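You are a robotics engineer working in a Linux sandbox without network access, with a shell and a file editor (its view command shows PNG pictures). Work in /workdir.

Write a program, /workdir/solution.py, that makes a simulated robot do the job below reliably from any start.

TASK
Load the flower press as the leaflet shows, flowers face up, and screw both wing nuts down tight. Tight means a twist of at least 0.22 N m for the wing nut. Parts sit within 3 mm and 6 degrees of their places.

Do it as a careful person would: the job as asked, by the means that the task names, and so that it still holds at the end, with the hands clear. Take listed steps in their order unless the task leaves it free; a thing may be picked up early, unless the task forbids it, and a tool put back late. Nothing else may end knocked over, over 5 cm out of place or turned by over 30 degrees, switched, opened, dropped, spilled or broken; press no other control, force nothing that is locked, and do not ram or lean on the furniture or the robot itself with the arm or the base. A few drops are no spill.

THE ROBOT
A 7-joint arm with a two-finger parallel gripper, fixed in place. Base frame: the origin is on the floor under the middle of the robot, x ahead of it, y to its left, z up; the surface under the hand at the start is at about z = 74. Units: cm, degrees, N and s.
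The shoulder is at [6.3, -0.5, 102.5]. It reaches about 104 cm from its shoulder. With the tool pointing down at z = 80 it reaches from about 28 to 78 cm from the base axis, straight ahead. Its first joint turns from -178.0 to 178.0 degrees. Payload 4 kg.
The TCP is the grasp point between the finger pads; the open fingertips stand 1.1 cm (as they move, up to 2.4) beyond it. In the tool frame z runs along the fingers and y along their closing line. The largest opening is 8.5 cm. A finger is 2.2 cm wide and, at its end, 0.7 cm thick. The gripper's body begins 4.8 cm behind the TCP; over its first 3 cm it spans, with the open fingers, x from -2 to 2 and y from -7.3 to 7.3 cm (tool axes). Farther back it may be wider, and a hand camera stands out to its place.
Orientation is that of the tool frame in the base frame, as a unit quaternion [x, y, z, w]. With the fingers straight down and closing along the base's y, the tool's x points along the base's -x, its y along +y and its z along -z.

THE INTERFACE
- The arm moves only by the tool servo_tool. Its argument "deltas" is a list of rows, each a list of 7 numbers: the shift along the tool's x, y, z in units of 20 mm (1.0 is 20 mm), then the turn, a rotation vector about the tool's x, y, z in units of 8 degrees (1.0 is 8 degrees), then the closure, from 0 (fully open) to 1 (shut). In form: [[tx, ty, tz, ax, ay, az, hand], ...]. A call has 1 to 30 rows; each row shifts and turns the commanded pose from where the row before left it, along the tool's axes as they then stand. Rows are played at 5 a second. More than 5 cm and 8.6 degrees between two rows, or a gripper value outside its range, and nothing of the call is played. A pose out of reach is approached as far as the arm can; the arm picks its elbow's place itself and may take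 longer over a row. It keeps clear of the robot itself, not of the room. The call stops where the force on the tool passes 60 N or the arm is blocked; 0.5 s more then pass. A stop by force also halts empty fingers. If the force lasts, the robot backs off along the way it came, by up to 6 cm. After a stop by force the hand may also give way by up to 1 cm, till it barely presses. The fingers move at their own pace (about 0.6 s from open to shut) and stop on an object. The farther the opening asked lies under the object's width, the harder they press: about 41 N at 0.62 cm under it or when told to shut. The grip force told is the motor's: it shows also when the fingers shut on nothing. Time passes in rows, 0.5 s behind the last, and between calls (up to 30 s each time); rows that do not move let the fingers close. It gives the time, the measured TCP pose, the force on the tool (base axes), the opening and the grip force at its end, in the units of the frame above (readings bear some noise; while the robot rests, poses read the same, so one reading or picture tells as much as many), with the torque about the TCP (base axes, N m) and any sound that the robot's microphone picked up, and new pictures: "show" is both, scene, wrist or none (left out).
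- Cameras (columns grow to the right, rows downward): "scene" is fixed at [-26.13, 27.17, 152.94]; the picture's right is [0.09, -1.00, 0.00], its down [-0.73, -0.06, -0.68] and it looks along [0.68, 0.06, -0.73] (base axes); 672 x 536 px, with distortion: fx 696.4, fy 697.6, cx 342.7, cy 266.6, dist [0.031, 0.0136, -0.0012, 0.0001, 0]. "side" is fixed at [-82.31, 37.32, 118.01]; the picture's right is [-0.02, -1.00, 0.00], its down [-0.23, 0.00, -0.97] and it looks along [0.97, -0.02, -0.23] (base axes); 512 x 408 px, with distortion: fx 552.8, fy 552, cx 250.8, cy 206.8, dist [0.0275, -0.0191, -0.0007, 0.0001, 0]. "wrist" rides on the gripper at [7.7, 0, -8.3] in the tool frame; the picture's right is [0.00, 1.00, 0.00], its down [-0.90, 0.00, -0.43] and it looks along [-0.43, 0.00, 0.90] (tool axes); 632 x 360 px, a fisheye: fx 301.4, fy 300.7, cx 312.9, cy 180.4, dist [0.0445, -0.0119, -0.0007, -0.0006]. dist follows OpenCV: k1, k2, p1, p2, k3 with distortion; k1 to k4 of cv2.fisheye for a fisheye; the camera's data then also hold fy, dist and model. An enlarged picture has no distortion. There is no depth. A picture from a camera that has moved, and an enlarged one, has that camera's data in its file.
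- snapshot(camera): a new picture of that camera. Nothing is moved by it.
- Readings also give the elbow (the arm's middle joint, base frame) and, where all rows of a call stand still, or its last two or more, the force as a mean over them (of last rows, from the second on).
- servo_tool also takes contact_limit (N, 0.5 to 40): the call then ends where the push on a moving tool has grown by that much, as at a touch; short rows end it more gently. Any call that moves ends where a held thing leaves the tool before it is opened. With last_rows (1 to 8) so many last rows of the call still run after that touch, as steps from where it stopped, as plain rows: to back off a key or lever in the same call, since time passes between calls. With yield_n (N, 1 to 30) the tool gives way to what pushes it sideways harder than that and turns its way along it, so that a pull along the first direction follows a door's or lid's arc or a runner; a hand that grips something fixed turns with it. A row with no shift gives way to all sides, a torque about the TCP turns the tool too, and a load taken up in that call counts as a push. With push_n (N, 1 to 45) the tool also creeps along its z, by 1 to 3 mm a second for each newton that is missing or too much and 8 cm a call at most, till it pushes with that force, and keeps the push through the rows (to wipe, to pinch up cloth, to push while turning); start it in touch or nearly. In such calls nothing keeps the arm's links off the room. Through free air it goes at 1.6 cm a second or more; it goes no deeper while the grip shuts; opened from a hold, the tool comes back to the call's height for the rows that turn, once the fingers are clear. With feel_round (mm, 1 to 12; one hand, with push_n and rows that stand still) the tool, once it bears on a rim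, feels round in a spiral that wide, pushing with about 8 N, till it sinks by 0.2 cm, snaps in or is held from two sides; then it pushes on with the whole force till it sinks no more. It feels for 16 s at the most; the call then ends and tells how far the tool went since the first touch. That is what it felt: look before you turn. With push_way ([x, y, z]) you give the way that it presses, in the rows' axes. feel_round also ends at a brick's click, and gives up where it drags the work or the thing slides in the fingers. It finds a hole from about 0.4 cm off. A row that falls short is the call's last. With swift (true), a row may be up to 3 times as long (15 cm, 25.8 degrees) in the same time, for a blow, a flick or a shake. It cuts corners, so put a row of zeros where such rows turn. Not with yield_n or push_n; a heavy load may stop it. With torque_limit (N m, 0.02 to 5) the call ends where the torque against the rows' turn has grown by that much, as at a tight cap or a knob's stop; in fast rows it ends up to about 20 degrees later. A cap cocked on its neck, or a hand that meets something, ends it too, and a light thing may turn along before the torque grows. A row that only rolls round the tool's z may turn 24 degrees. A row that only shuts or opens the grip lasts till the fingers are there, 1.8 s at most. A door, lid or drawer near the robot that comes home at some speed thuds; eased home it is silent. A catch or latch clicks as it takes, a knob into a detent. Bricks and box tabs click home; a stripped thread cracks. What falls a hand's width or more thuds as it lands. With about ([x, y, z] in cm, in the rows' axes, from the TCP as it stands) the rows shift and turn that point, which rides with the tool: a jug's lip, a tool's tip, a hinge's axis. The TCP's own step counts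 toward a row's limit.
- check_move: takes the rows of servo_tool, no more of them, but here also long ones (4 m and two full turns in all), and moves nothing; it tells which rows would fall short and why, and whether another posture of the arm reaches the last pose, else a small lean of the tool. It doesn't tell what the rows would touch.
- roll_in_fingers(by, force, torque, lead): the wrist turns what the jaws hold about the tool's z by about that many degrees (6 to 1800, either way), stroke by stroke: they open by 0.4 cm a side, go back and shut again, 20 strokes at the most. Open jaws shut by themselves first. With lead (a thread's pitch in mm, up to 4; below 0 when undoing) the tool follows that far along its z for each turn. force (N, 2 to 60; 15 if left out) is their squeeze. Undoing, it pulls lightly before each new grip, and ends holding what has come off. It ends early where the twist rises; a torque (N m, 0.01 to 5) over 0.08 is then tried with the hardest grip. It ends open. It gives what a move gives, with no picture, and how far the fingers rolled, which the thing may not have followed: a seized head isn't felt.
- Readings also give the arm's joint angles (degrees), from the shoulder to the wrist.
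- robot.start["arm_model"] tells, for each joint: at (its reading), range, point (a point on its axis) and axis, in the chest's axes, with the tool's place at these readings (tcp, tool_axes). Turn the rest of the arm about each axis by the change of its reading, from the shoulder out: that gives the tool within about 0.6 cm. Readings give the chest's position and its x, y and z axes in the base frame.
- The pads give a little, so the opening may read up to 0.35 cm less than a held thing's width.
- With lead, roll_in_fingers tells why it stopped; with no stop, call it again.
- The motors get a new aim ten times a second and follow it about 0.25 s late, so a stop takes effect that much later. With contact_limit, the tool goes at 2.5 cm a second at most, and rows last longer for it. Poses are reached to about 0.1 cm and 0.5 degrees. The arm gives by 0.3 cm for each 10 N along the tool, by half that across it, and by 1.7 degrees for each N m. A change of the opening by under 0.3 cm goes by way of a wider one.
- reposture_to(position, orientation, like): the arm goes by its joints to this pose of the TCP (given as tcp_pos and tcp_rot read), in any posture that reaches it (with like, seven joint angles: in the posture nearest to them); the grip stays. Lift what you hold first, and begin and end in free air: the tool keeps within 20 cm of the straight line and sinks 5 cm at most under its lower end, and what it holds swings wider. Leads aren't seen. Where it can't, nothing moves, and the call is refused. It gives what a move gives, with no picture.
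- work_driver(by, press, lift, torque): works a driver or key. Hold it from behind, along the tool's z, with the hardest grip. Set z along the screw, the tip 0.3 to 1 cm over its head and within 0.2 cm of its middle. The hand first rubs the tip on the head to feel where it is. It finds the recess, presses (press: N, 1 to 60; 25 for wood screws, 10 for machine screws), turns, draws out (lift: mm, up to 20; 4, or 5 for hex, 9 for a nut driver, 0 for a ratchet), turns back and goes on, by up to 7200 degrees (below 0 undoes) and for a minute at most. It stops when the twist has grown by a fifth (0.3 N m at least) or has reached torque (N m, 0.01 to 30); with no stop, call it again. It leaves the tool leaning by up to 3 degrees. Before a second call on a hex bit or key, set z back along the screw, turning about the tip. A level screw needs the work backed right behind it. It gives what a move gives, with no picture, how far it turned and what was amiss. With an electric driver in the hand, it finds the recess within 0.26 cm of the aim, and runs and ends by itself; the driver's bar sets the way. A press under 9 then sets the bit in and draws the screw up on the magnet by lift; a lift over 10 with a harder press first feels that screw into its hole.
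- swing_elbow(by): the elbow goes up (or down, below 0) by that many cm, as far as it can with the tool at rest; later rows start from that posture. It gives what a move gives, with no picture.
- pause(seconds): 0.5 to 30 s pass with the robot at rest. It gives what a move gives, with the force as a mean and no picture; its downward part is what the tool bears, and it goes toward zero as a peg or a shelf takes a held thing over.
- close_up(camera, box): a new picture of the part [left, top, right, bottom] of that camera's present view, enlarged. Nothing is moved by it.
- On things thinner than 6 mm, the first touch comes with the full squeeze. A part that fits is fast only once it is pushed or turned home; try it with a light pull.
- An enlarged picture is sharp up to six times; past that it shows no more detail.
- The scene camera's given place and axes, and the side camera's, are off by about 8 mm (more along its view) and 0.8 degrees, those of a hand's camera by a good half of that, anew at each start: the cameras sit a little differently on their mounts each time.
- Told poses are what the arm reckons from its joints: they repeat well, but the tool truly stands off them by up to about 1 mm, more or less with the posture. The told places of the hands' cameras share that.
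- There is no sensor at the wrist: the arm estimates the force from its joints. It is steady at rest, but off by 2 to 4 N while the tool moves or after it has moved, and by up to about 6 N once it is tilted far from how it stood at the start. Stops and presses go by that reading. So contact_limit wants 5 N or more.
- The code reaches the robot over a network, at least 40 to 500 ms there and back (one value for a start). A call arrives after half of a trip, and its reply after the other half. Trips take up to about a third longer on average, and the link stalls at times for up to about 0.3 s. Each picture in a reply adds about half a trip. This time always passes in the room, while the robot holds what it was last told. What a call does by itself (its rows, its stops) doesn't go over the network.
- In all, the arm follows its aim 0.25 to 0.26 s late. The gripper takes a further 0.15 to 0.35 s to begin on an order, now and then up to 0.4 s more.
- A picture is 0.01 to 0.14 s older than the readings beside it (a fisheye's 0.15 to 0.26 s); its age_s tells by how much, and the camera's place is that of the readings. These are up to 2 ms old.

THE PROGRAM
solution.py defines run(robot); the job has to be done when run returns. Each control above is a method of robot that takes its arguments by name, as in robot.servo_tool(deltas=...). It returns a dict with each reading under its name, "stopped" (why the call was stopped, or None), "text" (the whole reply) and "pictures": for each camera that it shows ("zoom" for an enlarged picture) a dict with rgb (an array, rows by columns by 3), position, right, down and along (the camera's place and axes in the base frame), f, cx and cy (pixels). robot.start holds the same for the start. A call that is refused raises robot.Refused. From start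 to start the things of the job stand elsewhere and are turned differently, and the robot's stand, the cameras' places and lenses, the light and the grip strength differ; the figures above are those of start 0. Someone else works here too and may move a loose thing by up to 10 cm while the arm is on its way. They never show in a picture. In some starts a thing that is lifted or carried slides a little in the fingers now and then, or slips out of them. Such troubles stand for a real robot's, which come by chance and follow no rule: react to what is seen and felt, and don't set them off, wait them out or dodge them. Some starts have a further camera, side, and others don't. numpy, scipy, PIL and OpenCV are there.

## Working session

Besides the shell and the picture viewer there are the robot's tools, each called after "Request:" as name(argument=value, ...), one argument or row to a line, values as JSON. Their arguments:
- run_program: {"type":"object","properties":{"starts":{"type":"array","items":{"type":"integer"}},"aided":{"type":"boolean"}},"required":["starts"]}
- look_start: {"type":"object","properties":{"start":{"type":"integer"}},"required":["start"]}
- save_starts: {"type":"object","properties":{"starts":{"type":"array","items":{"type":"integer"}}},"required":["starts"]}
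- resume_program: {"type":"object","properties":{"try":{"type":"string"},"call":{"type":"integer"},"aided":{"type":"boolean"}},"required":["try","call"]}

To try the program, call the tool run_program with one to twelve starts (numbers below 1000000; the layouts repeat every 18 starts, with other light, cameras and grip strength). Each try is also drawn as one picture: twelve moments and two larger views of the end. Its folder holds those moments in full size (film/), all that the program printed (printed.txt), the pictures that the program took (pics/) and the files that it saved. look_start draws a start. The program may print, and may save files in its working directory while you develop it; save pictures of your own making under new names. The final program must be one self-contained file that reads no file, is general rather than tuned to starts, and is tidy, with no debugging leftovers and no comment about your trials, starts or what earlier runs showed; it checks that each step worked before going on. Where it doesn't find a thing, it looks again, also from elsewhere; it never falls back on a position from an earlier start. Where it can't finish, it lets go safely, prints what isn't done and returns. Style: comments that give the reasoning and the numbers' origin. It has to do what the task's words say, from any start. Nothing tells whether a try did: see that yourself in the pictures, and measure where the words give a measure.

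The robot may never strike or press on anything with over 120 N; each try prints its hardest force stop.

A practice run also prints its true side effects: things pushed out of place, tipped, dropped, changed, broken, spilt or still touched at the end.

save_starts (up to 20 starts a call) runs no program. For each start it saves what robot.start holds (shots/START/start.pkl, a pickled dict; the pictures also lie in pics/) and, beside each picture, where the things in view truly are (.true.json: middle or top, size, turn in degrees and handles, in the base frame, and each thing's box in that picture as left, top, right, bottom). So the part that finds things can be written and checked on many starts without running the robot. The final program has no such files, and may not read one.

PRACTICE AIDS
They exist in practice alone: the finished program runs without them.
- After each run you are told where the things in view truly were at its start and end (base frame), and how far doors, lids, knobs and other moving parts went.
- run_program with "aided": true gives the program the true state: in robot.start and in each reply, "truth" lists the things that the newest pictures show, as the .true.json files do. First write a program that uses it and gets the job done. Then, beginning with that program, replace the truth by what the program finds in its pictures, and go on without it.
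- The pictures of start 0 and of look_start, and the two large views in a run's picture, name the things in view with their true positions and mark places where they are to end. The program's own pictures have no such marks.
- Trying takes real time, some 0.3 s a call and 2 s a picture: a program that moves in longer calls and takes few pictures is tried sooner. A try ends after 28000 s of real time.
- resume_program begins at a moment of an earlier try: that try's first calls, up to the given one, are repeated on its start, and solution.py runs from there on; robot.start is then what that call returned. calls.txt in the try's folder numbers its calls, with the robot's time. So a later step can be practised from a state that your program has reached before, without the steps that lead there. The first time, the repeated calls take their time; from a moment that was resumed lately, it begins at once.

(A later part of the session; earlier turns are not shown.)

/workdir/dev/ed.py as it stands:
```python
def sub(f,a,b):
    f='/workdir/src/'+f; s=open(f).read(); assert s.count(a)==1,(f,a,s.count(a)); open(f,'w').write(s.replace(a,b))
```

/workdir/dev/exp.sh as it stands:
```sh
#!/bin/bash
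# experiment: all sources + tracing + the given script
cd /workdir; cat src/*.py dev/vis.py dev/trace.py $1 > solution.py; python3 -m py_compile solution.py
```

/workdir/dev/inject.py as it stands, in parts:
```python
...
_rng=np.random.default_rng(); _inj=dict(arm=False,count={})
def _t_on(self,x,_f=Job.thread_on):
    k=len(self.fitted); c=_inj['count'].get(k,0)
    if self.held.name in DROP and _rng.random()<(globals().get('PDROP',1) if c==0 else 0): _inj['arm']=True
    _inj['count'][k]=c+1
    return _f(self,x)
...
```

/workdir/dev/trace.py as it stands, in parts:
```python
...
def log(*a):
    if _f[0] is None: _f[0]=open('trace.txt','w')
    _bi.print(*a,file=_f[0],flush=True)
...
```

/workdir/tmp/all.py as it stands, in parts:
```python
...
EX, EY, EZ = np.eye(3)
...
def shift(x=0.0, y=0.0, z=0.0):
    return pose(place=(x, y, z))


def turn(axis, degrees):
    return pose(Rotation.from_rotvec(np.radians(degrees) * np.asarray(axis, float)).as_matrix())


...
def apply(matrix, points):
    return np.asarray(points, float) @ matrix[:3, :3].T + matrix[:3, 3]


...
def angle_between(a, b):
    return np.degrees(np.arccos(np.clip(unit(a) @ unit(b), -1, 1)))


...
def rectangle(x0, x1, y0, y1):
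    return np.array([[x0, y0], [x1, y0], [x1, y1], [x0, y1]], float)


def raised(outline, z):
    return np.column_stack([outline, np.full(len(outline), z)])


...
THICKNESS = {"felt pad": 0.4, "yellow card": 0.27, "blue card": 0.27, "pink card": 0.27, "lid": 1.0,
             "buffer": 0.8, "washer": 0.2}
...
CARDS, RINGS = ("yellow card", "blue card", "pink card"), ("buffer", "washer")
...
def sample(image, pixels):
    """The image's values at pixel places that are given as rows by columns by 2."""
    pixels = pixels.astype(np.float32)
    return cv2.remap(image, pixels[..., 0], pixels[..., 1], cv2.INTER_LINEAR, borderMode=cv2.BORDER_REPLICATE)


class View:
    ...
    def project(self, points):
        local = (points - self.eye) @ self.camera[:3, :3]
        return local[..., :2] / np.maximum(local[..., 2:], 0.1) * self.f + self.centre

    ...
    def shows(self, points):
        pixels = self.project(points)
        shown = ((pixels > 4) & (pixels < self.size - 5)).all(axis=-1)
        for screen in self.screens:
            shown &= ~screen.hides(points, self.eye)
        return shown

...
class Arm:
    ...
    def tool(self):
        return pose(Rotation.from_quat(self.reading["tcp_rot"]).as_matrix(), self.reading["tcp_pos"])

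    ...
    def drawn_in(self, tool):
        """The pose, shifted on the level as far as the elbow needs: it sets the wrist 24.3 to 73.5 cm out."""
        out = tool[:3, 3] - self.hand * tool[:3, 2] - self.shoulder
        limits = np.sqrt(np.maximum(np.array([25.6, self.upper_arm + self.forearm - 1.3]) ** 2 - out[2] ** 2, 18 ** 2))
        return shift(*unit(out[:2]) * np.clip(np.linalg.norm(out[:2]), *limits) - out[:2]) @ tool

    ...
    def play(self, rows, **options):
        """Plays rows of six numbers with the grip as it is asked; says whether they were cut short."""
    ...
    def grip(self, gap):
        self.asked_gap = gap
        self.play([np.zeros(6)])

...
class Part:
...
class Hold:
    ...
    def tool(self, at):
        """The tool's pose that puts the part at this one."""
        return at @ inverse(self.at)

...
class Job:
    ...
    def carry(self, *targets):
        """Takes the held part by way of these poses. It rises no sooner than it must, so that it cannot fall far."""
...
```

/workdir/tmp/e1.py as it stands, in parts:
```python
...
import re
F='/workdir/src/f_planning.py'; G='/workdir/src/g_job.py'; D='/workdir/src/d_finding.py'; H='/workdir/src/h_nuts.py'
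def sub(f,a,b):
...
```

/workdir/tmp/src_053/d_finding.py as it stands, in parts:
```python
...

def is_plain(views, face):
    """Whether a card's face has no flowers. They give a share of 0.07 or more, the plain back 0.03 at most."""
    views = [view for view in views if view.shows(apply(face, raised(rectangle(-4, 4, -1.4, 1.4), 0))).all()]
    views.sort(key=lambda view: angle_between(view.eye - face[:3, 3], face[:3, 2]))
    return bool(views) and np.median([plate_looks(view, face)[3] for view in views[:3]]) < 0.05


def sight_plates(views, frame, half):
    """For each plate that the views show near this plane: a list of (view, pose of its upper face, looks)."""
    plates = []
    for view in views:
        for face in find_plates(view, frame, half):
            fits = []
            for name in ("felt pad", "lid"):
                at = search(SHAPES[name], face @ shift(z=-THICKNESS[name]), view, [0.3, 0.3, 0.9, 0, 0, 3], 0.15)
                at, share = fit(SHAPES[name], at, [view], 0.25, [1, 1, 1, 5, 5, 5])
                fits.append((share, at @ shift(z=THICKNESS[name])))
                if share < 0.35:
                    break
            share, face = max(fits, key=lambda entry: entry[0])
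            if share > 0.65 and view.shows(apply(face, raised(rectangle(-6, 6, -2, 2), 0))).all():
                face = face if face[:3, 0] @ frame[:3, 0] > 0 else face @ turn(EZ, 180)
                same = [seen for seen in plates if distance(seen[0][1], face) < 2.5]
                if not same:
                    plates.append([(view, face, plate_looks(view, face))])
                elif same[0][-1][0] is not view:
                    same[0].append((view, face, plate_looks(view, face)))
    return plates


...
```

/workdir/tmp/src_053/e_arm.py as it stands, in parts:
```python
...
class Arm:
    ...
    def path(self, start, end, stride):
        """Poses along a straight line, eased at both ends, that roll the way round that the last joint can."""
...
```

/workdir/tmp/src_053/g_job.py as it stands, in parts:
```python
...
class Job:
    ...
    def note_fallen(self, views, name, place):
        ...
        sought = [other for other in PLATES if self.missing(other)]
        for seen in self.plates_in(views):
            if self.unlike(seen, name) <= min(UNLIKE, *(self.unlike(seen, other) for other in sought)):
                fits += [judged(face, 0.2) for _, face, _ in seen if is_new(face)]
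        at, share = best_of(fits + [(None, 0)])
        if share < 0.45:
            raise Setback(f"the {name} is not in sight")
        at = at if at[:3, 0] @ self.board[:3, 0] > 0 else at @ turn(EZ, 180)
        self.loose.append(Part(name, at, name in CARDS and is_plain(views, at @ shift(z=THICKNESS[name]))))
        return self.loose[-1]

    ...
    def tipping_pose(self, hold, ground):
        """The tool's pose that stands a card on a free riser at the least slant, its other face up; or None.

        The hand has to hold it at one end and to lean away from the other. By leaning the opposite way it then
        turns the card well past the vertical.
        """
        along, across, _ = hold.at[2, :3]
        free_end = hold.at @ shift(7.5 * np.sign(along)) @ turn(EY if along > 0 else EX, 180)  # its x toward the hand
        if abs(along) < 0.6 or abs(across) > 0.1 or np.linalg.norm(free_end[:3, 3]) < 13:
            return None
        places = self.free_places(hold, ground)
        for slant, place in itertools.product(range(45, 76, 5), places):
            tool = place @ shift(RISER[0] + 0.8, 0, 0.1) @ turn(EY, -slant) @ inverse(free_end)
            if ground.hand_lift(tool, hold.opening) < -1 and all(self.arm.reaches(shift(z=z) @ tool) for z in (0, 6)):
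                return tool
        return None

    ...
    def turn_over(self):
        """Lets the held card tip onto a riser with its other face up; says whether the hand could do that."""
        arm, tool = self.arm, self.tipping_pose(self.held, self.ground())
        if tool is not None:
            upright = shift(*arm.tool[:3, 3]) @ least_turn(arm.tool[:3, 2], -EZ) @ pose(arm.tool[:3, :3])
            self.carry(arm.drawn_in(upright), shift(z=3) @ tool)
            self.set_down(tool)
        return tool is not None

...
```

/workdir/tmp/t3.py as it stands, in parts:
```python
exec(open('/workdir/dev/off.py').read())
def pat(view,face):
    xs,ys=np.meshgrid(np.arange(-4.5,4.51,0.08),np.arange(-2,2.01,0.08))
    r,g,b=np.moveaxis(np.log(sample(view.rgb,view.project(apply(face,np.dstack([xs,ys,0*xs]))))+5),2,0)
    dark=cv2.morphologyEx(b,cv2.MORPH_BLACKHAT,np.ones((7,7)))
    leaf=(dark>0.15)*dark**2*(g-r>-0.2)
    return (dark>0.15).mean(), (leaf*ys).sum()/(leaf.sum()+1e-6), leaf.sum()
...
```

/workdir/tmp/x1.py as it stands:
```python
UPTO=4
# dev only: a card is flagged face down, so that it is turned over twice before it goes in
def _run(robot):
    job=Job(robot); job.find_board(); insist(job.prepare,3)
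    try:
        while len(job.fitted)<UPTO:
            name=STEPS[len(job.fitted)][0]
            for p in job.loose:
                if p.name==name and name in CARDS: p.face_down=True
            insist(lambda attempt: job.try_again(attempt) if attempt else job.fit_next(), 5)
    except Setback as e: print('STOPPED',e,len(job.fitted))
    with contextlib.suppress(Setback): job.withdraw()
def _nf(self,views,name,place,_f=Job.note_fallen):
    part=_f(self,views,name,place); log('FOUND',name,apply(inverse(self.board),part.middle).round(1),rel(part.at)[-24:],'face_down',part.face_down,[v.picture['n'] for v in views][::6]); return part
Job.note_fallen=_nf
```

```bash
cd /workdir; cat dev/ed.py; grep -n "CARDS\|is_plain" src/*.py; python3 - <<'E'
import sys; sys.path.insert(0,'/workdir/dev')
from ed import sub
s=open('/workdir/src/d_finding.py').read()
a=s.index('def is_plain'); b=s.index('def sight_plates')
s=s[:a]+'''def read_face(views, face):
    """Of a card or the lid: whether this face is its plain back, and whether leaves on it lie toward its +y.

    Flowers and label are dark strokes in the blue light, which cover 5 % of the face or more; the back has none.
    The darkest strokes that are not red are the leaves.
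    """
    xs, ys = np.meshgrid(np.arange(-4.5, 4.51, 0.08), np.arange(-2, 2.01, 0.08))
    points, shares, sides = apply(face, np.dstack([xs, ys, 0 * xs])), [], []
    views = [view for view in views if view.shows(apply(face, raised(rectangle(-4, 4, -1.4, 1.4), 0))).all()]
    for view in sorted(views, key=lambda view: angle_between(view.eye - face[:3, 3], face[:3, 2]))[:3]:
        r, g, b = np.moveaxis(np.log(sample(view.rgb, view.project(points)) + 5), 2, 0)
        dark = cv2.morphologyEx(b, cv2.MORPH_BLACKHAT, np.ones((7, 7)))
        shares.append(np.mean(dark > 0.15))
        sides.append(np.sum(dark ** 3 * (g - r > -0.2) * ys))
    return (np.median(shares) < 0.02, np.median(sides) > 0) if views else (False, False)


'''+s[b:]
open('/workdir/src/d_finding.py','w').write(s)
sub('g_job.py','''        self.loose.append(Part(name, at, name in CARDS and is_plain(views, at @ shift(z=THICKNESS[name]))))
''','''        plain, turned = read_face(views, at @ shift(z=THICKNESS[name]))
        if name in CARDS and turned and not plain:  # the leaflet has the stems toward the reader
            at = at @ turn(EZ, 180)
        self.loose.append(Part(name, at, plain and name != "felt pad"))
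''')
sub('g_job.py','''"""The tool's pose that stands a card on a free riser''','''"""The tool's pose that stands a plate on a free riser''')
sub('g_job.py','''turns the card well past''','''turns the plate well past''')
sub('g_job.py','''"""Lets the held card tip''','''"""Lets the held plate tip''')
E
sed -i 's/leaf=(dark>0.15)\*dark\*\*2/leaf=dark**3/' tmp/t3.py; python3 tmp/t3.py | cut -c1-100; cat src/e_arm.py
```

```text
def sub(f,a,b):
    f='/workdir/src/'+f; s=open(f).read(); assert s.count(a)==1,(f,a,s.count(a)); open(f,'w').write(s.replace(a,b))
src/b_models.py:25:CARDS, RINGS = ("yellow card", "blue card", "pink card"), ("buffer", "washer")
src/b_models.py:26:PLATES, SMALL = ("felt pad", *CARDS, "lid"), (*RINGS, "wing nut")
src/d_finding.py:90:def is_plain(views, face):
src/g_job.py:236:        self.loose.append(Part(name, at, name in CARDS and is_plain(views, at @ shift(z=THICKNESS[name]))))
053_start0 blue 0.118 -0.5 21 lid 0.116 pink 0.114 -0.7 58 yell 0.279 -0.9 128 base 0.000 felt 0.000
053_start3 blue 0.115 -0.5 22 lid 0.103 pink 0.077 -0.8 39 yell 0.263 -0.9 81 base 0.000 felt 0.000
053_start9 blue 0.218 -0.3 130 lid 0.150 pink 0.181 -0.5 194 yell 0.311 -0.8 460 base 0.000 felt 0.0
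021_start1 blue 0.102 -0.4 28 lid 0.104 pink 0.100 -0.7 42 yell 0.244 -0.8 62 base 0.000 felt 0.000
021_start2 blue 0.213 -0.3 98 lid 0.126 pink 0.129 -0.7 112 yell 0.297 -0.8 280 base 0.000 felt 0.00
021_start5 blue 0.125 -0.4 27 lid 0.121 pink 0.102 -0.7 50 yell 0.252 -0.8 70 base 0.000 felt 0.000
021_start6 blue 0.182 -0.4 66 lid 0.129 pink 0.119 -0.6 93 yell 0.278 -0.8 172 base 0.000 felt 0.000
022_start12 blue 0.120 -0.4 22 lid 0.110 pink 0.094 -0.7 38 yell 0.231 -0.8 59 base 0.000 felt 0.000
022_start8 blue 0.111 -0.4 17 lid 0.120 pink 0.116 -0.6 52 yell 0.264 -0.8 69 base 0.000 felt 0.000
022_start9 blue 0.218 -0.3 126 lid 0.155 pink 0.183 -0.5 188 yell 0.310 -0.8 472 base 0.000 felt 0.0
025_start12 blue 0.116 -0.4 22 lid 0.113 pink 0.092 -0.7 36 yell 0.228 -0.8 61 base 0.000 felt 0.000
025_start7 blue 0.150 -0.4 43 lid 0.135 pink 0.129 -0.6 87 yell 0.282 -0.8 166 base 0.000 felt 0.000
025_start8 blue 0.106 -0.5 17 lid 0.119 pink 0.113 -0.7 52 yell 0.269 -0.8 67 base 0.000 felt 0.000
025_start9 blue 0.214 -0.4 131 lid 0.110 pink 0.180 -0.5 187 yell 0.316 -0.8 467 base 0.000 felt 0.0
053_start3 yellow card True [ 0.    -1.266  0.001]
053_start3 yellow card False [ 0.203 -0.771 63.43 ]
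053_start3 blue card True [0.    0.069 0.   ]
053_start3 blue card False [ 0.055  0.81  10.208]
053_start0 yellow card True [ 0.    -0.599  0.004]
053_start0 yellow card False [ 0.16  -0.723 42.516]
053_start0 blue card True [ 0.    -0.093  0.   ]
053_start0 blue card False [ 0.14  -0.411 37.639]
053_start9 yellow card True [ 0.    -0.544  0.006]
053_start9 yellow card False [  0.302  -0.761 410.774]
053_start9 blue card True [ 0.    -1.099  0.001]
053_start9 blue card False [  0.212  -0.419 131.397]


# ---------------------------------------------------------------- the arm

class Setback(Exception):
    """A step did not work; it may at another try."""


# A picture that shows nothing of what is expected may also leave a sum or a fit without a solution.
TROUBLES = (Setback, ValueError, ArithmeticError, IndexError, cv2.error)


class Arm:
    """Moves the tool to poses and takes close-ups with the hand camera."""
    STILL = [np.zeros(6)] * 3  # the arm creeps on for half a second, and a picture is 0.25 s older than its pose

    def __init__(self, robot):
        self.robot, self.reading = robot, robot.start
        self.lens = robot.start["pictures"]["wrist"]
        self.mount, self.white = NOMINAL_MOUNT, np.ones(3)
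        self.told_mount, self.told_room = NOMINAL_MOUNT, np.eye(4)  # they turn a picture's data into the tool's pose
        self.asked_gap = OPEN
        model = robot.start["arm_model"]
        points = np.array(model["point"] + [model["tcp"]]) + robot.start["chest position"]
        self.shoulder = np.append(points[0, :2], points[1, 2])
        self.upper_arm, self.forearm, self.hand = (np.linalg.norm(points[i + 2] - points[i]) for i in (1, 3, 5))

    @property
    def tool(self):
        return pose(Rotation.from_quat(self.reading["tcp_rot"]).as_matrix(), self.reading["tcp_pos"])

    @property
    def gap(self):
        return self.reading["finger_gap"]

    @property
    def gripping(self):
        """Empty fingers read under 0.7 N, unless they have shut on each other."""
        return self.reading["grip_force"] > 1 and self.gap > 0.12

    def posture(self, place, fingers):
        """With the elbow up: the tool's pose when the wrist is not rolled, and the forearm's axes."""
        out = place - self.hand * fingers - self.shoulder
        reach, sideways = np.linalg.norm(out), unit(np.cross(EZ, out))
        lift = np.arccos(np.clip((self.upper_arm ** 2 + reach ** 2 - self.forearm ** 2)
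                                 / (2 * self.upper_arm * reach), -1, 1))
        along = unit(out - self.upper_arm * apply(turn(sideways, -np.degrees(lift)), unit(out)))
        forearm = pose(np.column_stack([np.cross(along, sideways), -sideways, along]))
        return shift(*place) @ least_turn(along, fingers) @ forearm, forearm

    def roll(self, tool):
        """What the wrist's two rolling joints make together at this pose, clockwise about the tool's z."""
        return heading((inverse(self.posture(tool[:3, 3], tool[:3, 2])[0]) @ tool)[:3, 0])

    def drawn_in(self, tool):
        """The pose, shifted on the level as far as the elbow needs: it sets the wrist 24.3 to 73.5 cm out."""
        out = tool[:3, 3] - self.hand * tool[:3, 2] - self.shoulder
        limits = np.sqrt(np.maximum(np.array([25.6, self.upper_arm + self.forearm - 1.3]) ** 2 - out[2] ** 2, 18 ** 2))
        return shift(*unit(out[:2]) * np.clip(np.linalg.norm(out[:2]), *limits) - out[:2]) @ tool

    def at_height(self, tool, z):
        return self.drawn_in(shift(z=z - tool[2, 3]) @ tool)

    def reaches(self, tool, roll=150):
        """Whether the pose leaves room in the elbow, in the wrist's bend (up to 117) and in its roll (175)."""
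        if distance(self.drawn_in(tool), tool) > 1e-6:
            return False
        fingers = tool[:3, 2] @ self.posture(tool[:3, 3], tool[:3, 2])[1][:3, :3]
        bend, both = angle_between(fingers, EZ), self.roll(tool)
        first = wrap(heading(fingers), 180) if bend > 10 else 0  # the first of the two sets the way of the bend
        return bend < 108 and abs(both) < roll and abs(both - first) < roll

    def path(self, start, end, stride):
        """Poses along a straight line, eased at both ends, that roll the way round that the last joint can."""
        swing = Rotation.from_matrix(least_turn(start[:3, 2], end[:3, 2])[:3, :3]).as_rotvec()
        rolls = self.roll(start), self.roll(end)
        shares, poses = np.linspace(0, 1, 21), []

        def between(share):
            place = start[:3, 3] + share * (end[:3, 3] - start[:3, 3])
            fingers = Rotation.from_rotvec(share * swing).apply(start[:3, 2])
            tool = self.posture(place, fingers)[0] @ turn(EZ, rolls[0] + share * (rolls[1] - rolls[0]))
            return self.drawn_in(tool) if 0.001 < share < 0.999 and distance(start, end) > 6 else tool

        steps = np.array([row_between(between(a), between(b)) for a, b in zip(shares, shares[1:])])
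        rows = np.maximum(np.linalg.norm(steps[:, :3], axis=1) * 2 / stride, np.linalg.norm(steps[:, 3:], axis=1))
        rows = np.append(0, np.cumsum(rows + 1e-9))
        count = int(np.ceil(rows[-1])) + (rows[-1] > 2)
        lengths = np.array([0.5] + [1] * (count - 2) + [0.5] if count > 2 else [1] * count)
        for done in np.cumsum(lengths) / lengths.sum():
            poses.append(between(np.interp(done * rows[-1], rows, shares)))
        return poses

    def ask(self, control, **arguments):
        try:
            return getattr(self.robot, control)(**arguments)
        except self.robot.Refused as refusal:
            raise Setback(f"the robot refused a call ({refusal})") from refusal

    def play(self, rows, **options):
        """Plays rows of six numbers with the grip as it is asked; says whether they were cut short."""
        closure = float(np.clip(1 - self.asked_gap / OPEN, 0, 1))
        rows = [[*map(float, row), closure] for row in rows]
        for first in range(0, len(rows), 30):
            self.reading = self.ask("servo_tool", deltas=rows[first:first + 30], **options)
            if self.reading["stopped"]:
                return True
        return False

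    def follow(self, poses, **options):
        poses = [self.tool, *poses]
        return self.play([row_between(a, b) for a, b in zip(poses, poses[1:])] + self.STILL, **options)

    def go(self, *targets, stride=4.5):
        """Through free air, by way of these poses."""
        poses = [self.tool]
        for target in targets:
            poses += self.path(poses[-1], target, stride)
        self.follow(poses[1:])
        if distance(self.tool, targets[-1]) > 1 or angle_between(self.tool[:3, 0], targets[-1][:3, 0]) > 3:
            raise Setback(f"the arm stopped short ({self.reading['stopped']})")

    def stand_up(self):
        """Takes the posture that this class reckons with, if the elbow is out to the side or the wrist bent backward.

        The tool may swing widely as the posture changes, so it first rises over the leaflet's top.
        """
        for aside, (out, up) in itertools.product((0, 20, -20), ((38, 8), (30, 12), (46, 4))):
            if abs(self.reading["joint angles"][2]) > 50 or self.reading["joint angles"][5] < 0:
                way = heading(self.tool[:3, 3] - self.shoulder) + aside
                tool = pointing_down(self.shoulder + apply(turn(EZ, way), (out, 0, up)), way)
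                if self.tool[2, 3] < self.shoulder[2] - 3:
                    start, way_up = self.tool, tool[:3, 3] - self.tool[:3, 3]
                    self.follow([shift(*share * way_up) @ start for share in np.linspace(0.05, 1, 20)])
                with contextlib.suppress(Setback):
                    self.reading = self.ask("reposture_to", position=tool[:3, 3].tolist(),
                                            orientation=Rotation.from_matrix(tool[:3, :3]).as_quat().tolist(),
                                            like=[way, 15, 0, 85, 0, 80, 0])

    def creep(self, target, stride=0.4, limit=7):
        """Slowly to the target, or to a touch on the way; says whether it touched."""
        return self.follow(self.path(self.tool, target, stride), contact_limit=limit)

    def settle(self, target, within=0.04, tries=6):
        """The joints stick and slip by about 1 mm at the tool, so what is missing is asked for again.

        It ends at a touch. In free air the force's reading wanders by up to 4.3 N.
        """
        before = np.array(self.reading["contact_force"])
        for _ in range(tries):
            missing = row_between(self.tool, target)
            there = np.linalg.norm(self.tool[:2, 3] - target[:2, 3]) < within and np.abs(missing).max() < 0.05
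            if there or np.linalg.norm(self.reading["contact_force"] - before) > 4.5:
                return
            self.play([0.7 * missing] + self.STILL[1:])

    def roll_by(self, degrees, step=22.5, **options):
        """Turns the tool about its own z, clockwise; says whether that was cut short."""
        count = int(np.ceil(abs(degrees) / step + 1e-9))
        return self.play([[0, 0, 0, 0, 0, degrees / count / 8]] * count, **options)

    def grip(self, gap):
        self.asked_gap = gap
        self.play([np.zeros(6)])

    def look(self, point, radius):
        """A close-up of a ball of this radius round the point."""
        local = apply(inverse(self.tool @ self.mount), point)
        lens = np.array([[self.lens["f"], 0, self.lens["cx"]], [0, self.lens["fy"], self.lens["cy"]], [0, 0, 1]])
        pixel = cv2.fisheye.projectPoints(local[None, None], np.zeros(3), np.zeros(3), lens,
                                          np.asarray(self.lens["dist"], float))[0].ravel()
        size = np.array(self.lens["rgb"].shape[1::-1])
        half = max(40, self.lens["f"] * np.arctan(radius / np.linalg.norm(local)))
        pixel = np.clip(pixel, 0, size)
        corners = np.clip([pixel - half, pixel + half], 0, size)
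        picture = self.ask("close_up", camera="wrist", box=corners.ravel().astype(int).tolist())["pictures"]["zoom"]
        return self.view({**picture, "tcp_pos": self.reading["tcp_pos"]})

    def view(self, picture):
        """A close-up as a View, with the camera's mount and colour cast as they are known by now."""
        tool = inverse(self.told_room) @ told_camera(picture) @ inverse(self.told_mount)
        view = View({**picture, "rgb": picture["rgb"] / self.white}, tool @ self.mount, tool,
                    [solid.placed(tool) for solid in finger_solids(self.gap) + hand_solids(self.gap)[:4]])
        view.picture = picture
        return view

    def match_readings(self, views):
        """Makes the pictures' data agree with the tool's readings; returns the views anew.

        They differ by a shift that stays in the room and by one that rides with the tool, of up to 5 mm. Views
        straight down with several headings tell the two apart; what is vertical is taken to ride with the tool.
        """
        ways = np.vstack([np.hstack([np.eye(3, 2), view.tool[:3, :3]]) for view in views])
        misses = np.concatenate([view.tool[:3, 3] - view.picture["tcp_pos"] for view in views])
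        shifts = np.linalg.lstsq(ways, misses, rcond=None)[0]
        self.told_room, self.told_mount = self.told_room @ shift(*shifts[:2]), shift(*shifts[2:]) @ self.told_mount
        return [self.view(view.picture) for view in views]


def row_between(a, b):
    """The step from pose a to pose b in servo_tool's units: 2 cm and 8 degrees."""
    step = inverse(a) @ b
    return np.append(step[:3, 3] / 2, np.degrees(Rotation.from_matrix(step[:3, :3]).as_rotvec()) / 8)
```

View /workdir/tmp/leaf.png

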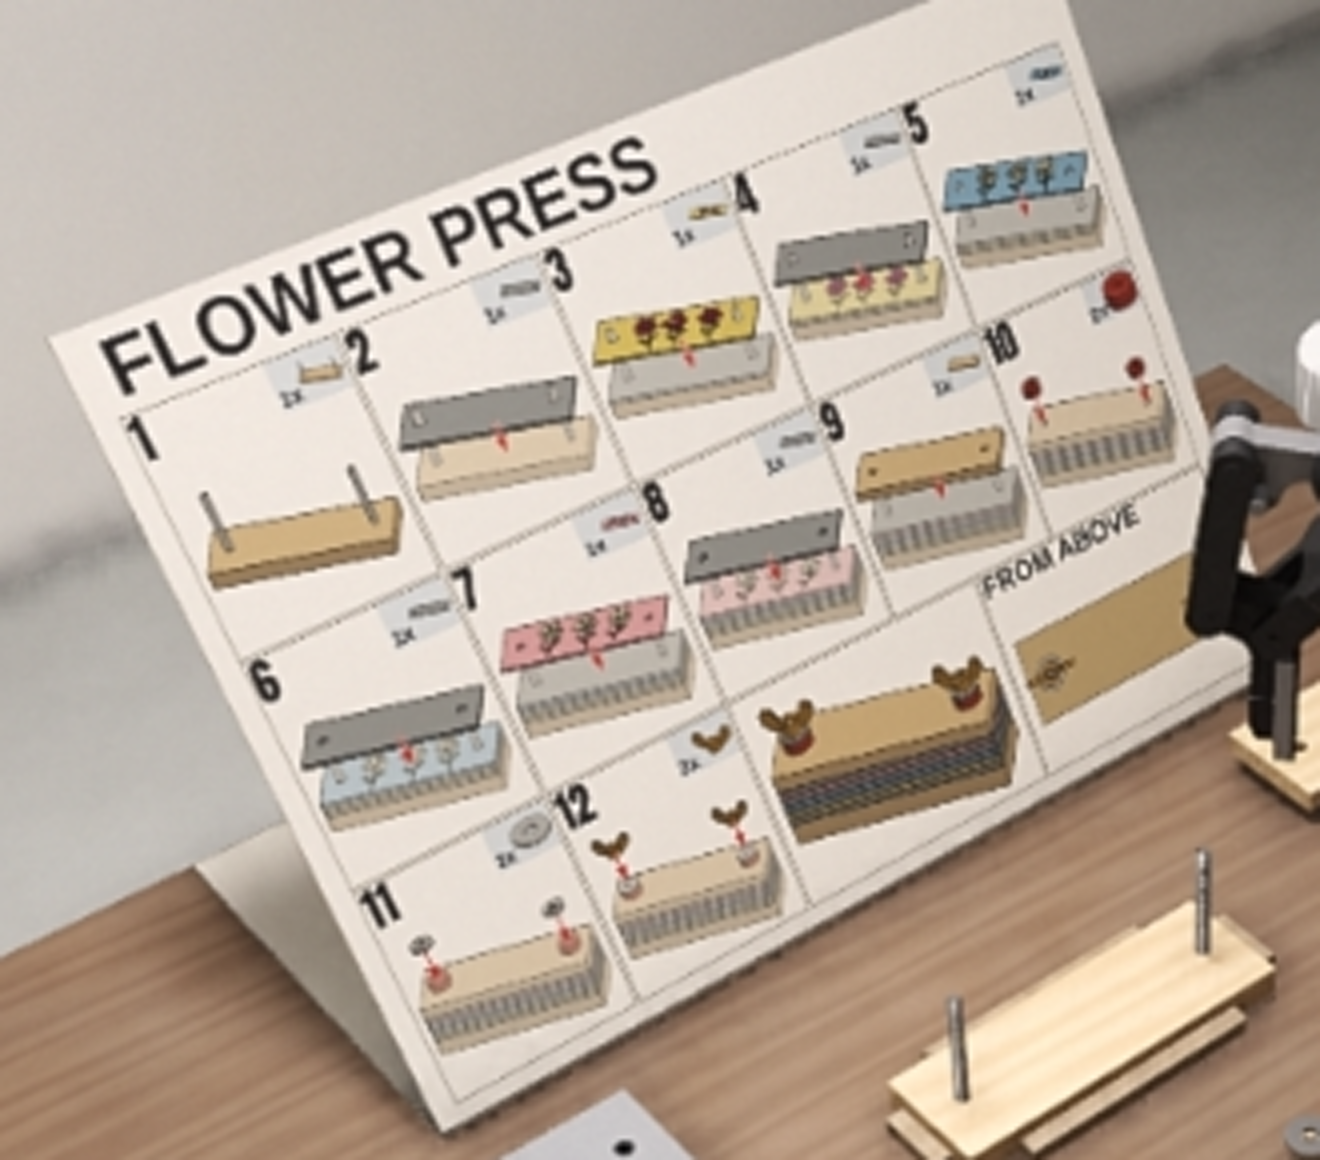

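```bash
cd /workdir; cat dev/trace.py; cat dev/rec.sh dev/g.sh; cat > dev/inject2.py <<'E'
# dev only (after inject.py): lets go of a small part beside the press, where there is little room
def _t_on2(self,x,_f=_t_on.__defaults__[0]):
    k=len(self.fitted); c=_inj['count'].get(k,0); _inj['count'][k]=c+1
    if self.held.name in DROP and c==0:
        arm,hold=self.arm,self.held
        p=[(_rng.uniform(-7,7),-_rng.uniform(3.6,6)),(_rng.uniform(-7,7),_rng.uniform(3.6,5)),(_rng.choice([-1,1])*_rng.uniform(8.8,10),_rng.uniform(-2.5,2.5))][_rng.choice(3,p=[.5,.25,.25])]
        at=arm.tool@hold.at; goal=apply(self.press,(*p,6.5))
        with contextlib.suppress(Setback):
            self.carry(arm.drawn_in(shift(*goal-at[:3,3])@arm.tool))
            a=arm.asked_gap; arm.grip(arm.gap+1); arm.play([np.zeros(6)]*3); log('DROPPED',hold.name,np.round(p,1))
    return _f(self,x)
Job.thread_on=_t_on2
E
(echo "DROP=RINGS+('wing nut',); UPTO=14"; cat dev/inject.py dev/inject2.py) > tmp/x1.py; dev/exp.sh tmp/x1.py
```

```text
# dev only: log every call and save every view
import pickle as _pk, os as _os, time as _tm, builtins as _bi, traceback as _tb
np.set_printoptions(precision=3,suppress=True,linewidth=170)
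_truth=[None]; _n=[0]; _f=[None]; _job=[None]
def log(*a):
    if _f[0] is None: _f[0]=open('trace.txt','w')
    _bi.print(*a,file=_f[0],flush=True)
def print(*a): _bi.print(f'#{_n[0]}',*a,flush=True); log('PRINT',*a)
def rel(T):
    J=_job[0]; return show(inverse(J.board)@T) if J is not None and J.board is not None else show(T)
def _trace(robot):
    class T:
        def __getattr__(s,k):
            f=getattr(robot,k)
            if not callable(f) or k=='Refused': return f
            def g(**kw):
                r=f(**kw); _n[0]+=1
                if 'truth' in r: _truth[0]=r['truth']
                if 'tcp_pos' in r:
                    d=kw.get('deltas'); o={a:b for a,b in kw.items() if a!='deltas'}
                    log(f"   #{_n[0]} t{r['clock']} {sys._getframe(3).f_code.co_name} n={len(d) if d else ''} {o or ''} p{r['tcp_pos']} F{r['contact_force']} T{r['torque']} gap {r['finger_gap']} {r['grip_force']} j{[round(j) for j in r['joint angles'][2:]]} {r['stopped'] or ''}", [l for l in r['text'].split('\n') if l.split(':')[0] not in ('clock','tcp_pos','tcp_rot','contact_force','torque','finger_gap','grip_force','joint angles','elbow','chest position','chest axes') and not l.startswith(('joints allow','stopped'))] or '')
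                return r
            return g
    return T()
import sys
_look=Arm.look
def _l(self,p,r):
    v=_look(self,p,r); v.n=v.picture['n']=_n[0]; _os.makedirs('views',exist_ok=True)
    _pk.dump(dict(rgb=v.picture['rgb'],white=self.white,f=v.f,cx=v.centre[0],cy=v.centre[1],camera=v.camera,tool=v.tool,gap=self.gap,point=p,truth=_truth[0]),open(f'views/{_n[0]:04d}.pkl','wb'))
    log(f'   #{_n[0]} look r={r}')
    return v
Arm.look=_l
_fit=fit; _k=[0]
def fit(shape,at,views,reach,spread):
    T,q=_fit(shape,at,views,reach,spread); fr=sys._getframe(1)
    while fr.f_code.co_name in ('best_of','<listcomp>','<genexpr>'): fr=fr.f_back
    who=fr.f_code.co_name
    if who not in ('sight_plates','fit_plate') and not (who=='look_in_hand' and 'swing' in fr.f_locals and q<.6) and not (who=='find_nut' and q<.55) and not (who=='best_pose' and len(views)>1 and q<.5):
        name=([k for k,v in SHAPES.items() if v is shape]+['other'])[0]; d=inverse(at)@T; _k[0]+=1
        log(f'FIT {_k[0]} {who} {name} share {q:.2f} at {rel(T)} moved {T[:3,3]-at[:3,3]} {np.degrees(Rotation.from_matrix(d[:3,:3]).as_rotvec()).round(1)}')
        _os.makedirs('fits',exist_ok=True); cv2.imwrite(f'fits/{_k[0]:03d}_{_n[0]}_{who}.jpg',draw(views[0],[(shape,T,(0,255,0))]))
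    return T,q
def _wrap(name):
    f=getattr(Job,name)
    def g(self,*a,**k):
        _job[0]=self; log(f'>> {name}',*[x for x in a if isinstance(x,(str,int,float))],f'cpu {_tm.process_time():.0f}')
        if name=='fit_next':
            A=self.arm; _pk.dump(dict(board=self.board,press=self.press,loose=[(p.name,p.at) for p in self.loose],fitted=[(p.name,p.at) for p in self.fitted],mount=A.mount,white=A.white,told=(A.told_mount,A.told_room),skew=A.told_room[:3,3],asked=A.asked_gap),open(f'state_{_n[0]}.pkl','wb'))
        try: return f(self,*a,**k)
        except Setback as e: log(f'!! {name}: {e}'); raise
    setattr(Job,name,g)
for _m in ('find_board','calibrate','note_plates','inspect','check_plates','find_studs','take','thread_on','lay_down','check_seated','fit_next','start_nut','tighten','try_again','slide_down','check_first_nut','free_hand','note_fallen','shove','turn_over'): _wrap(_m)
_cg=choose_grasp
def choose_grasp(part,arm,ground,nxt):
    r=_cg(part,arm,ground,nxt)
    if r is None: log('GRASP none',rel(part.at)); return r
    h,T=r; log(f'GRASP {part.name} w {h.width:.2f} open {h.opening:.2f} tool {rel(T)} roll {arm.roll(T):.0f} in hand {show(h.at)} next {nxt(h):.1f}'); return h,T
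_sm=solve_mount
def solve_mount(s):
    m,e=_sm(s); log('MOUNT',[len(x) for x in s],m[:3,3],np.degrees(Rotation.from_matrix((inverse(NOMINAL_MOUNT)@m)[:3,:3]).as_rotvec()),e); return m,e
_pl=plate_looks
def plate_looks(v,f,*a):
    r=_pl(v,f,*a)
    if a: log("LOOKS",r)
    return r
def restore(job,f):
    d=_pk.load(open(f,'rb')); A=job.arm; job.board,job.press=d['board'],d['press']; A.mount,A.white,A.asked_gap=d['mount'],d['white'],d['asked']; A.told_mount,A.told_room=d['told']
    job.loose=[Part(*p) for p in d['loose']]; job.fitted=[Part(*p) for p in d['fitted']]; _job[0]=job
_run=run
def run(robot):
    try: _run(_trace(robot))
    except Exception: log(_tb.format_exc()); raise
    finally: print(f'end cpu {_tm.process_time():.0f}')
def resumed(robot,start,state):
    class P:
        def __getattr__(s,k): return getattr(robot,k)
    p=P(); p.start=_pk.load(open(f'/workdir/shots/{start}/start.pkl','rb'))
    job=Job(p); restore(job,f'/workdir/runs/{state}.pkl'); job.arm.reading=robot.pause(seconds=0.5); return job
_cp=choose_push
def choose_push(part,arm,ground):
    r=_cp(part,arm,ground); log('PUSH',part.name,rel(part.at),None if r is None else (rel(r[0]),r[1]@_job[0].board[:3,:3])); return r
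#!/bin/bash
grep -E '^(DROPPED|TRUE|FOUND|GRASP|PRINT|>> (drag|lay_down|survey))|^!! (note_fallen)' /workdir/runs/$1/trace.txt | sed -e 's/  */ /g; s/\[ /[/g; s/PRINT Trying again/--/; s/ w 5.00 open/ o/; s/ cpu.*//' | sed -E 's/([0-9]\.[0-9])[0-9]+/\1/g' | cut -c1-150
#!/bin/bash
# g.sh run regex [width]: filtered, compacted trace
grep -E "$2" /workdir/runs/$1/trace.txt | sed -e 's/  */ /g; s/\[ /[/g; s/ \]/]/g; s/PRINT Trying again/--/; s/ cpu.*//' | sed -E 's/([0-9]\.[0-9][0-9])[0-9]+/\1/g; s/(yaw -?[0-9]+)\.[0-9]+/\1/g; s/(tilt -?[0-9]+)\.[0-9]+/\1/g' | cut -c1-${3:-160}
```

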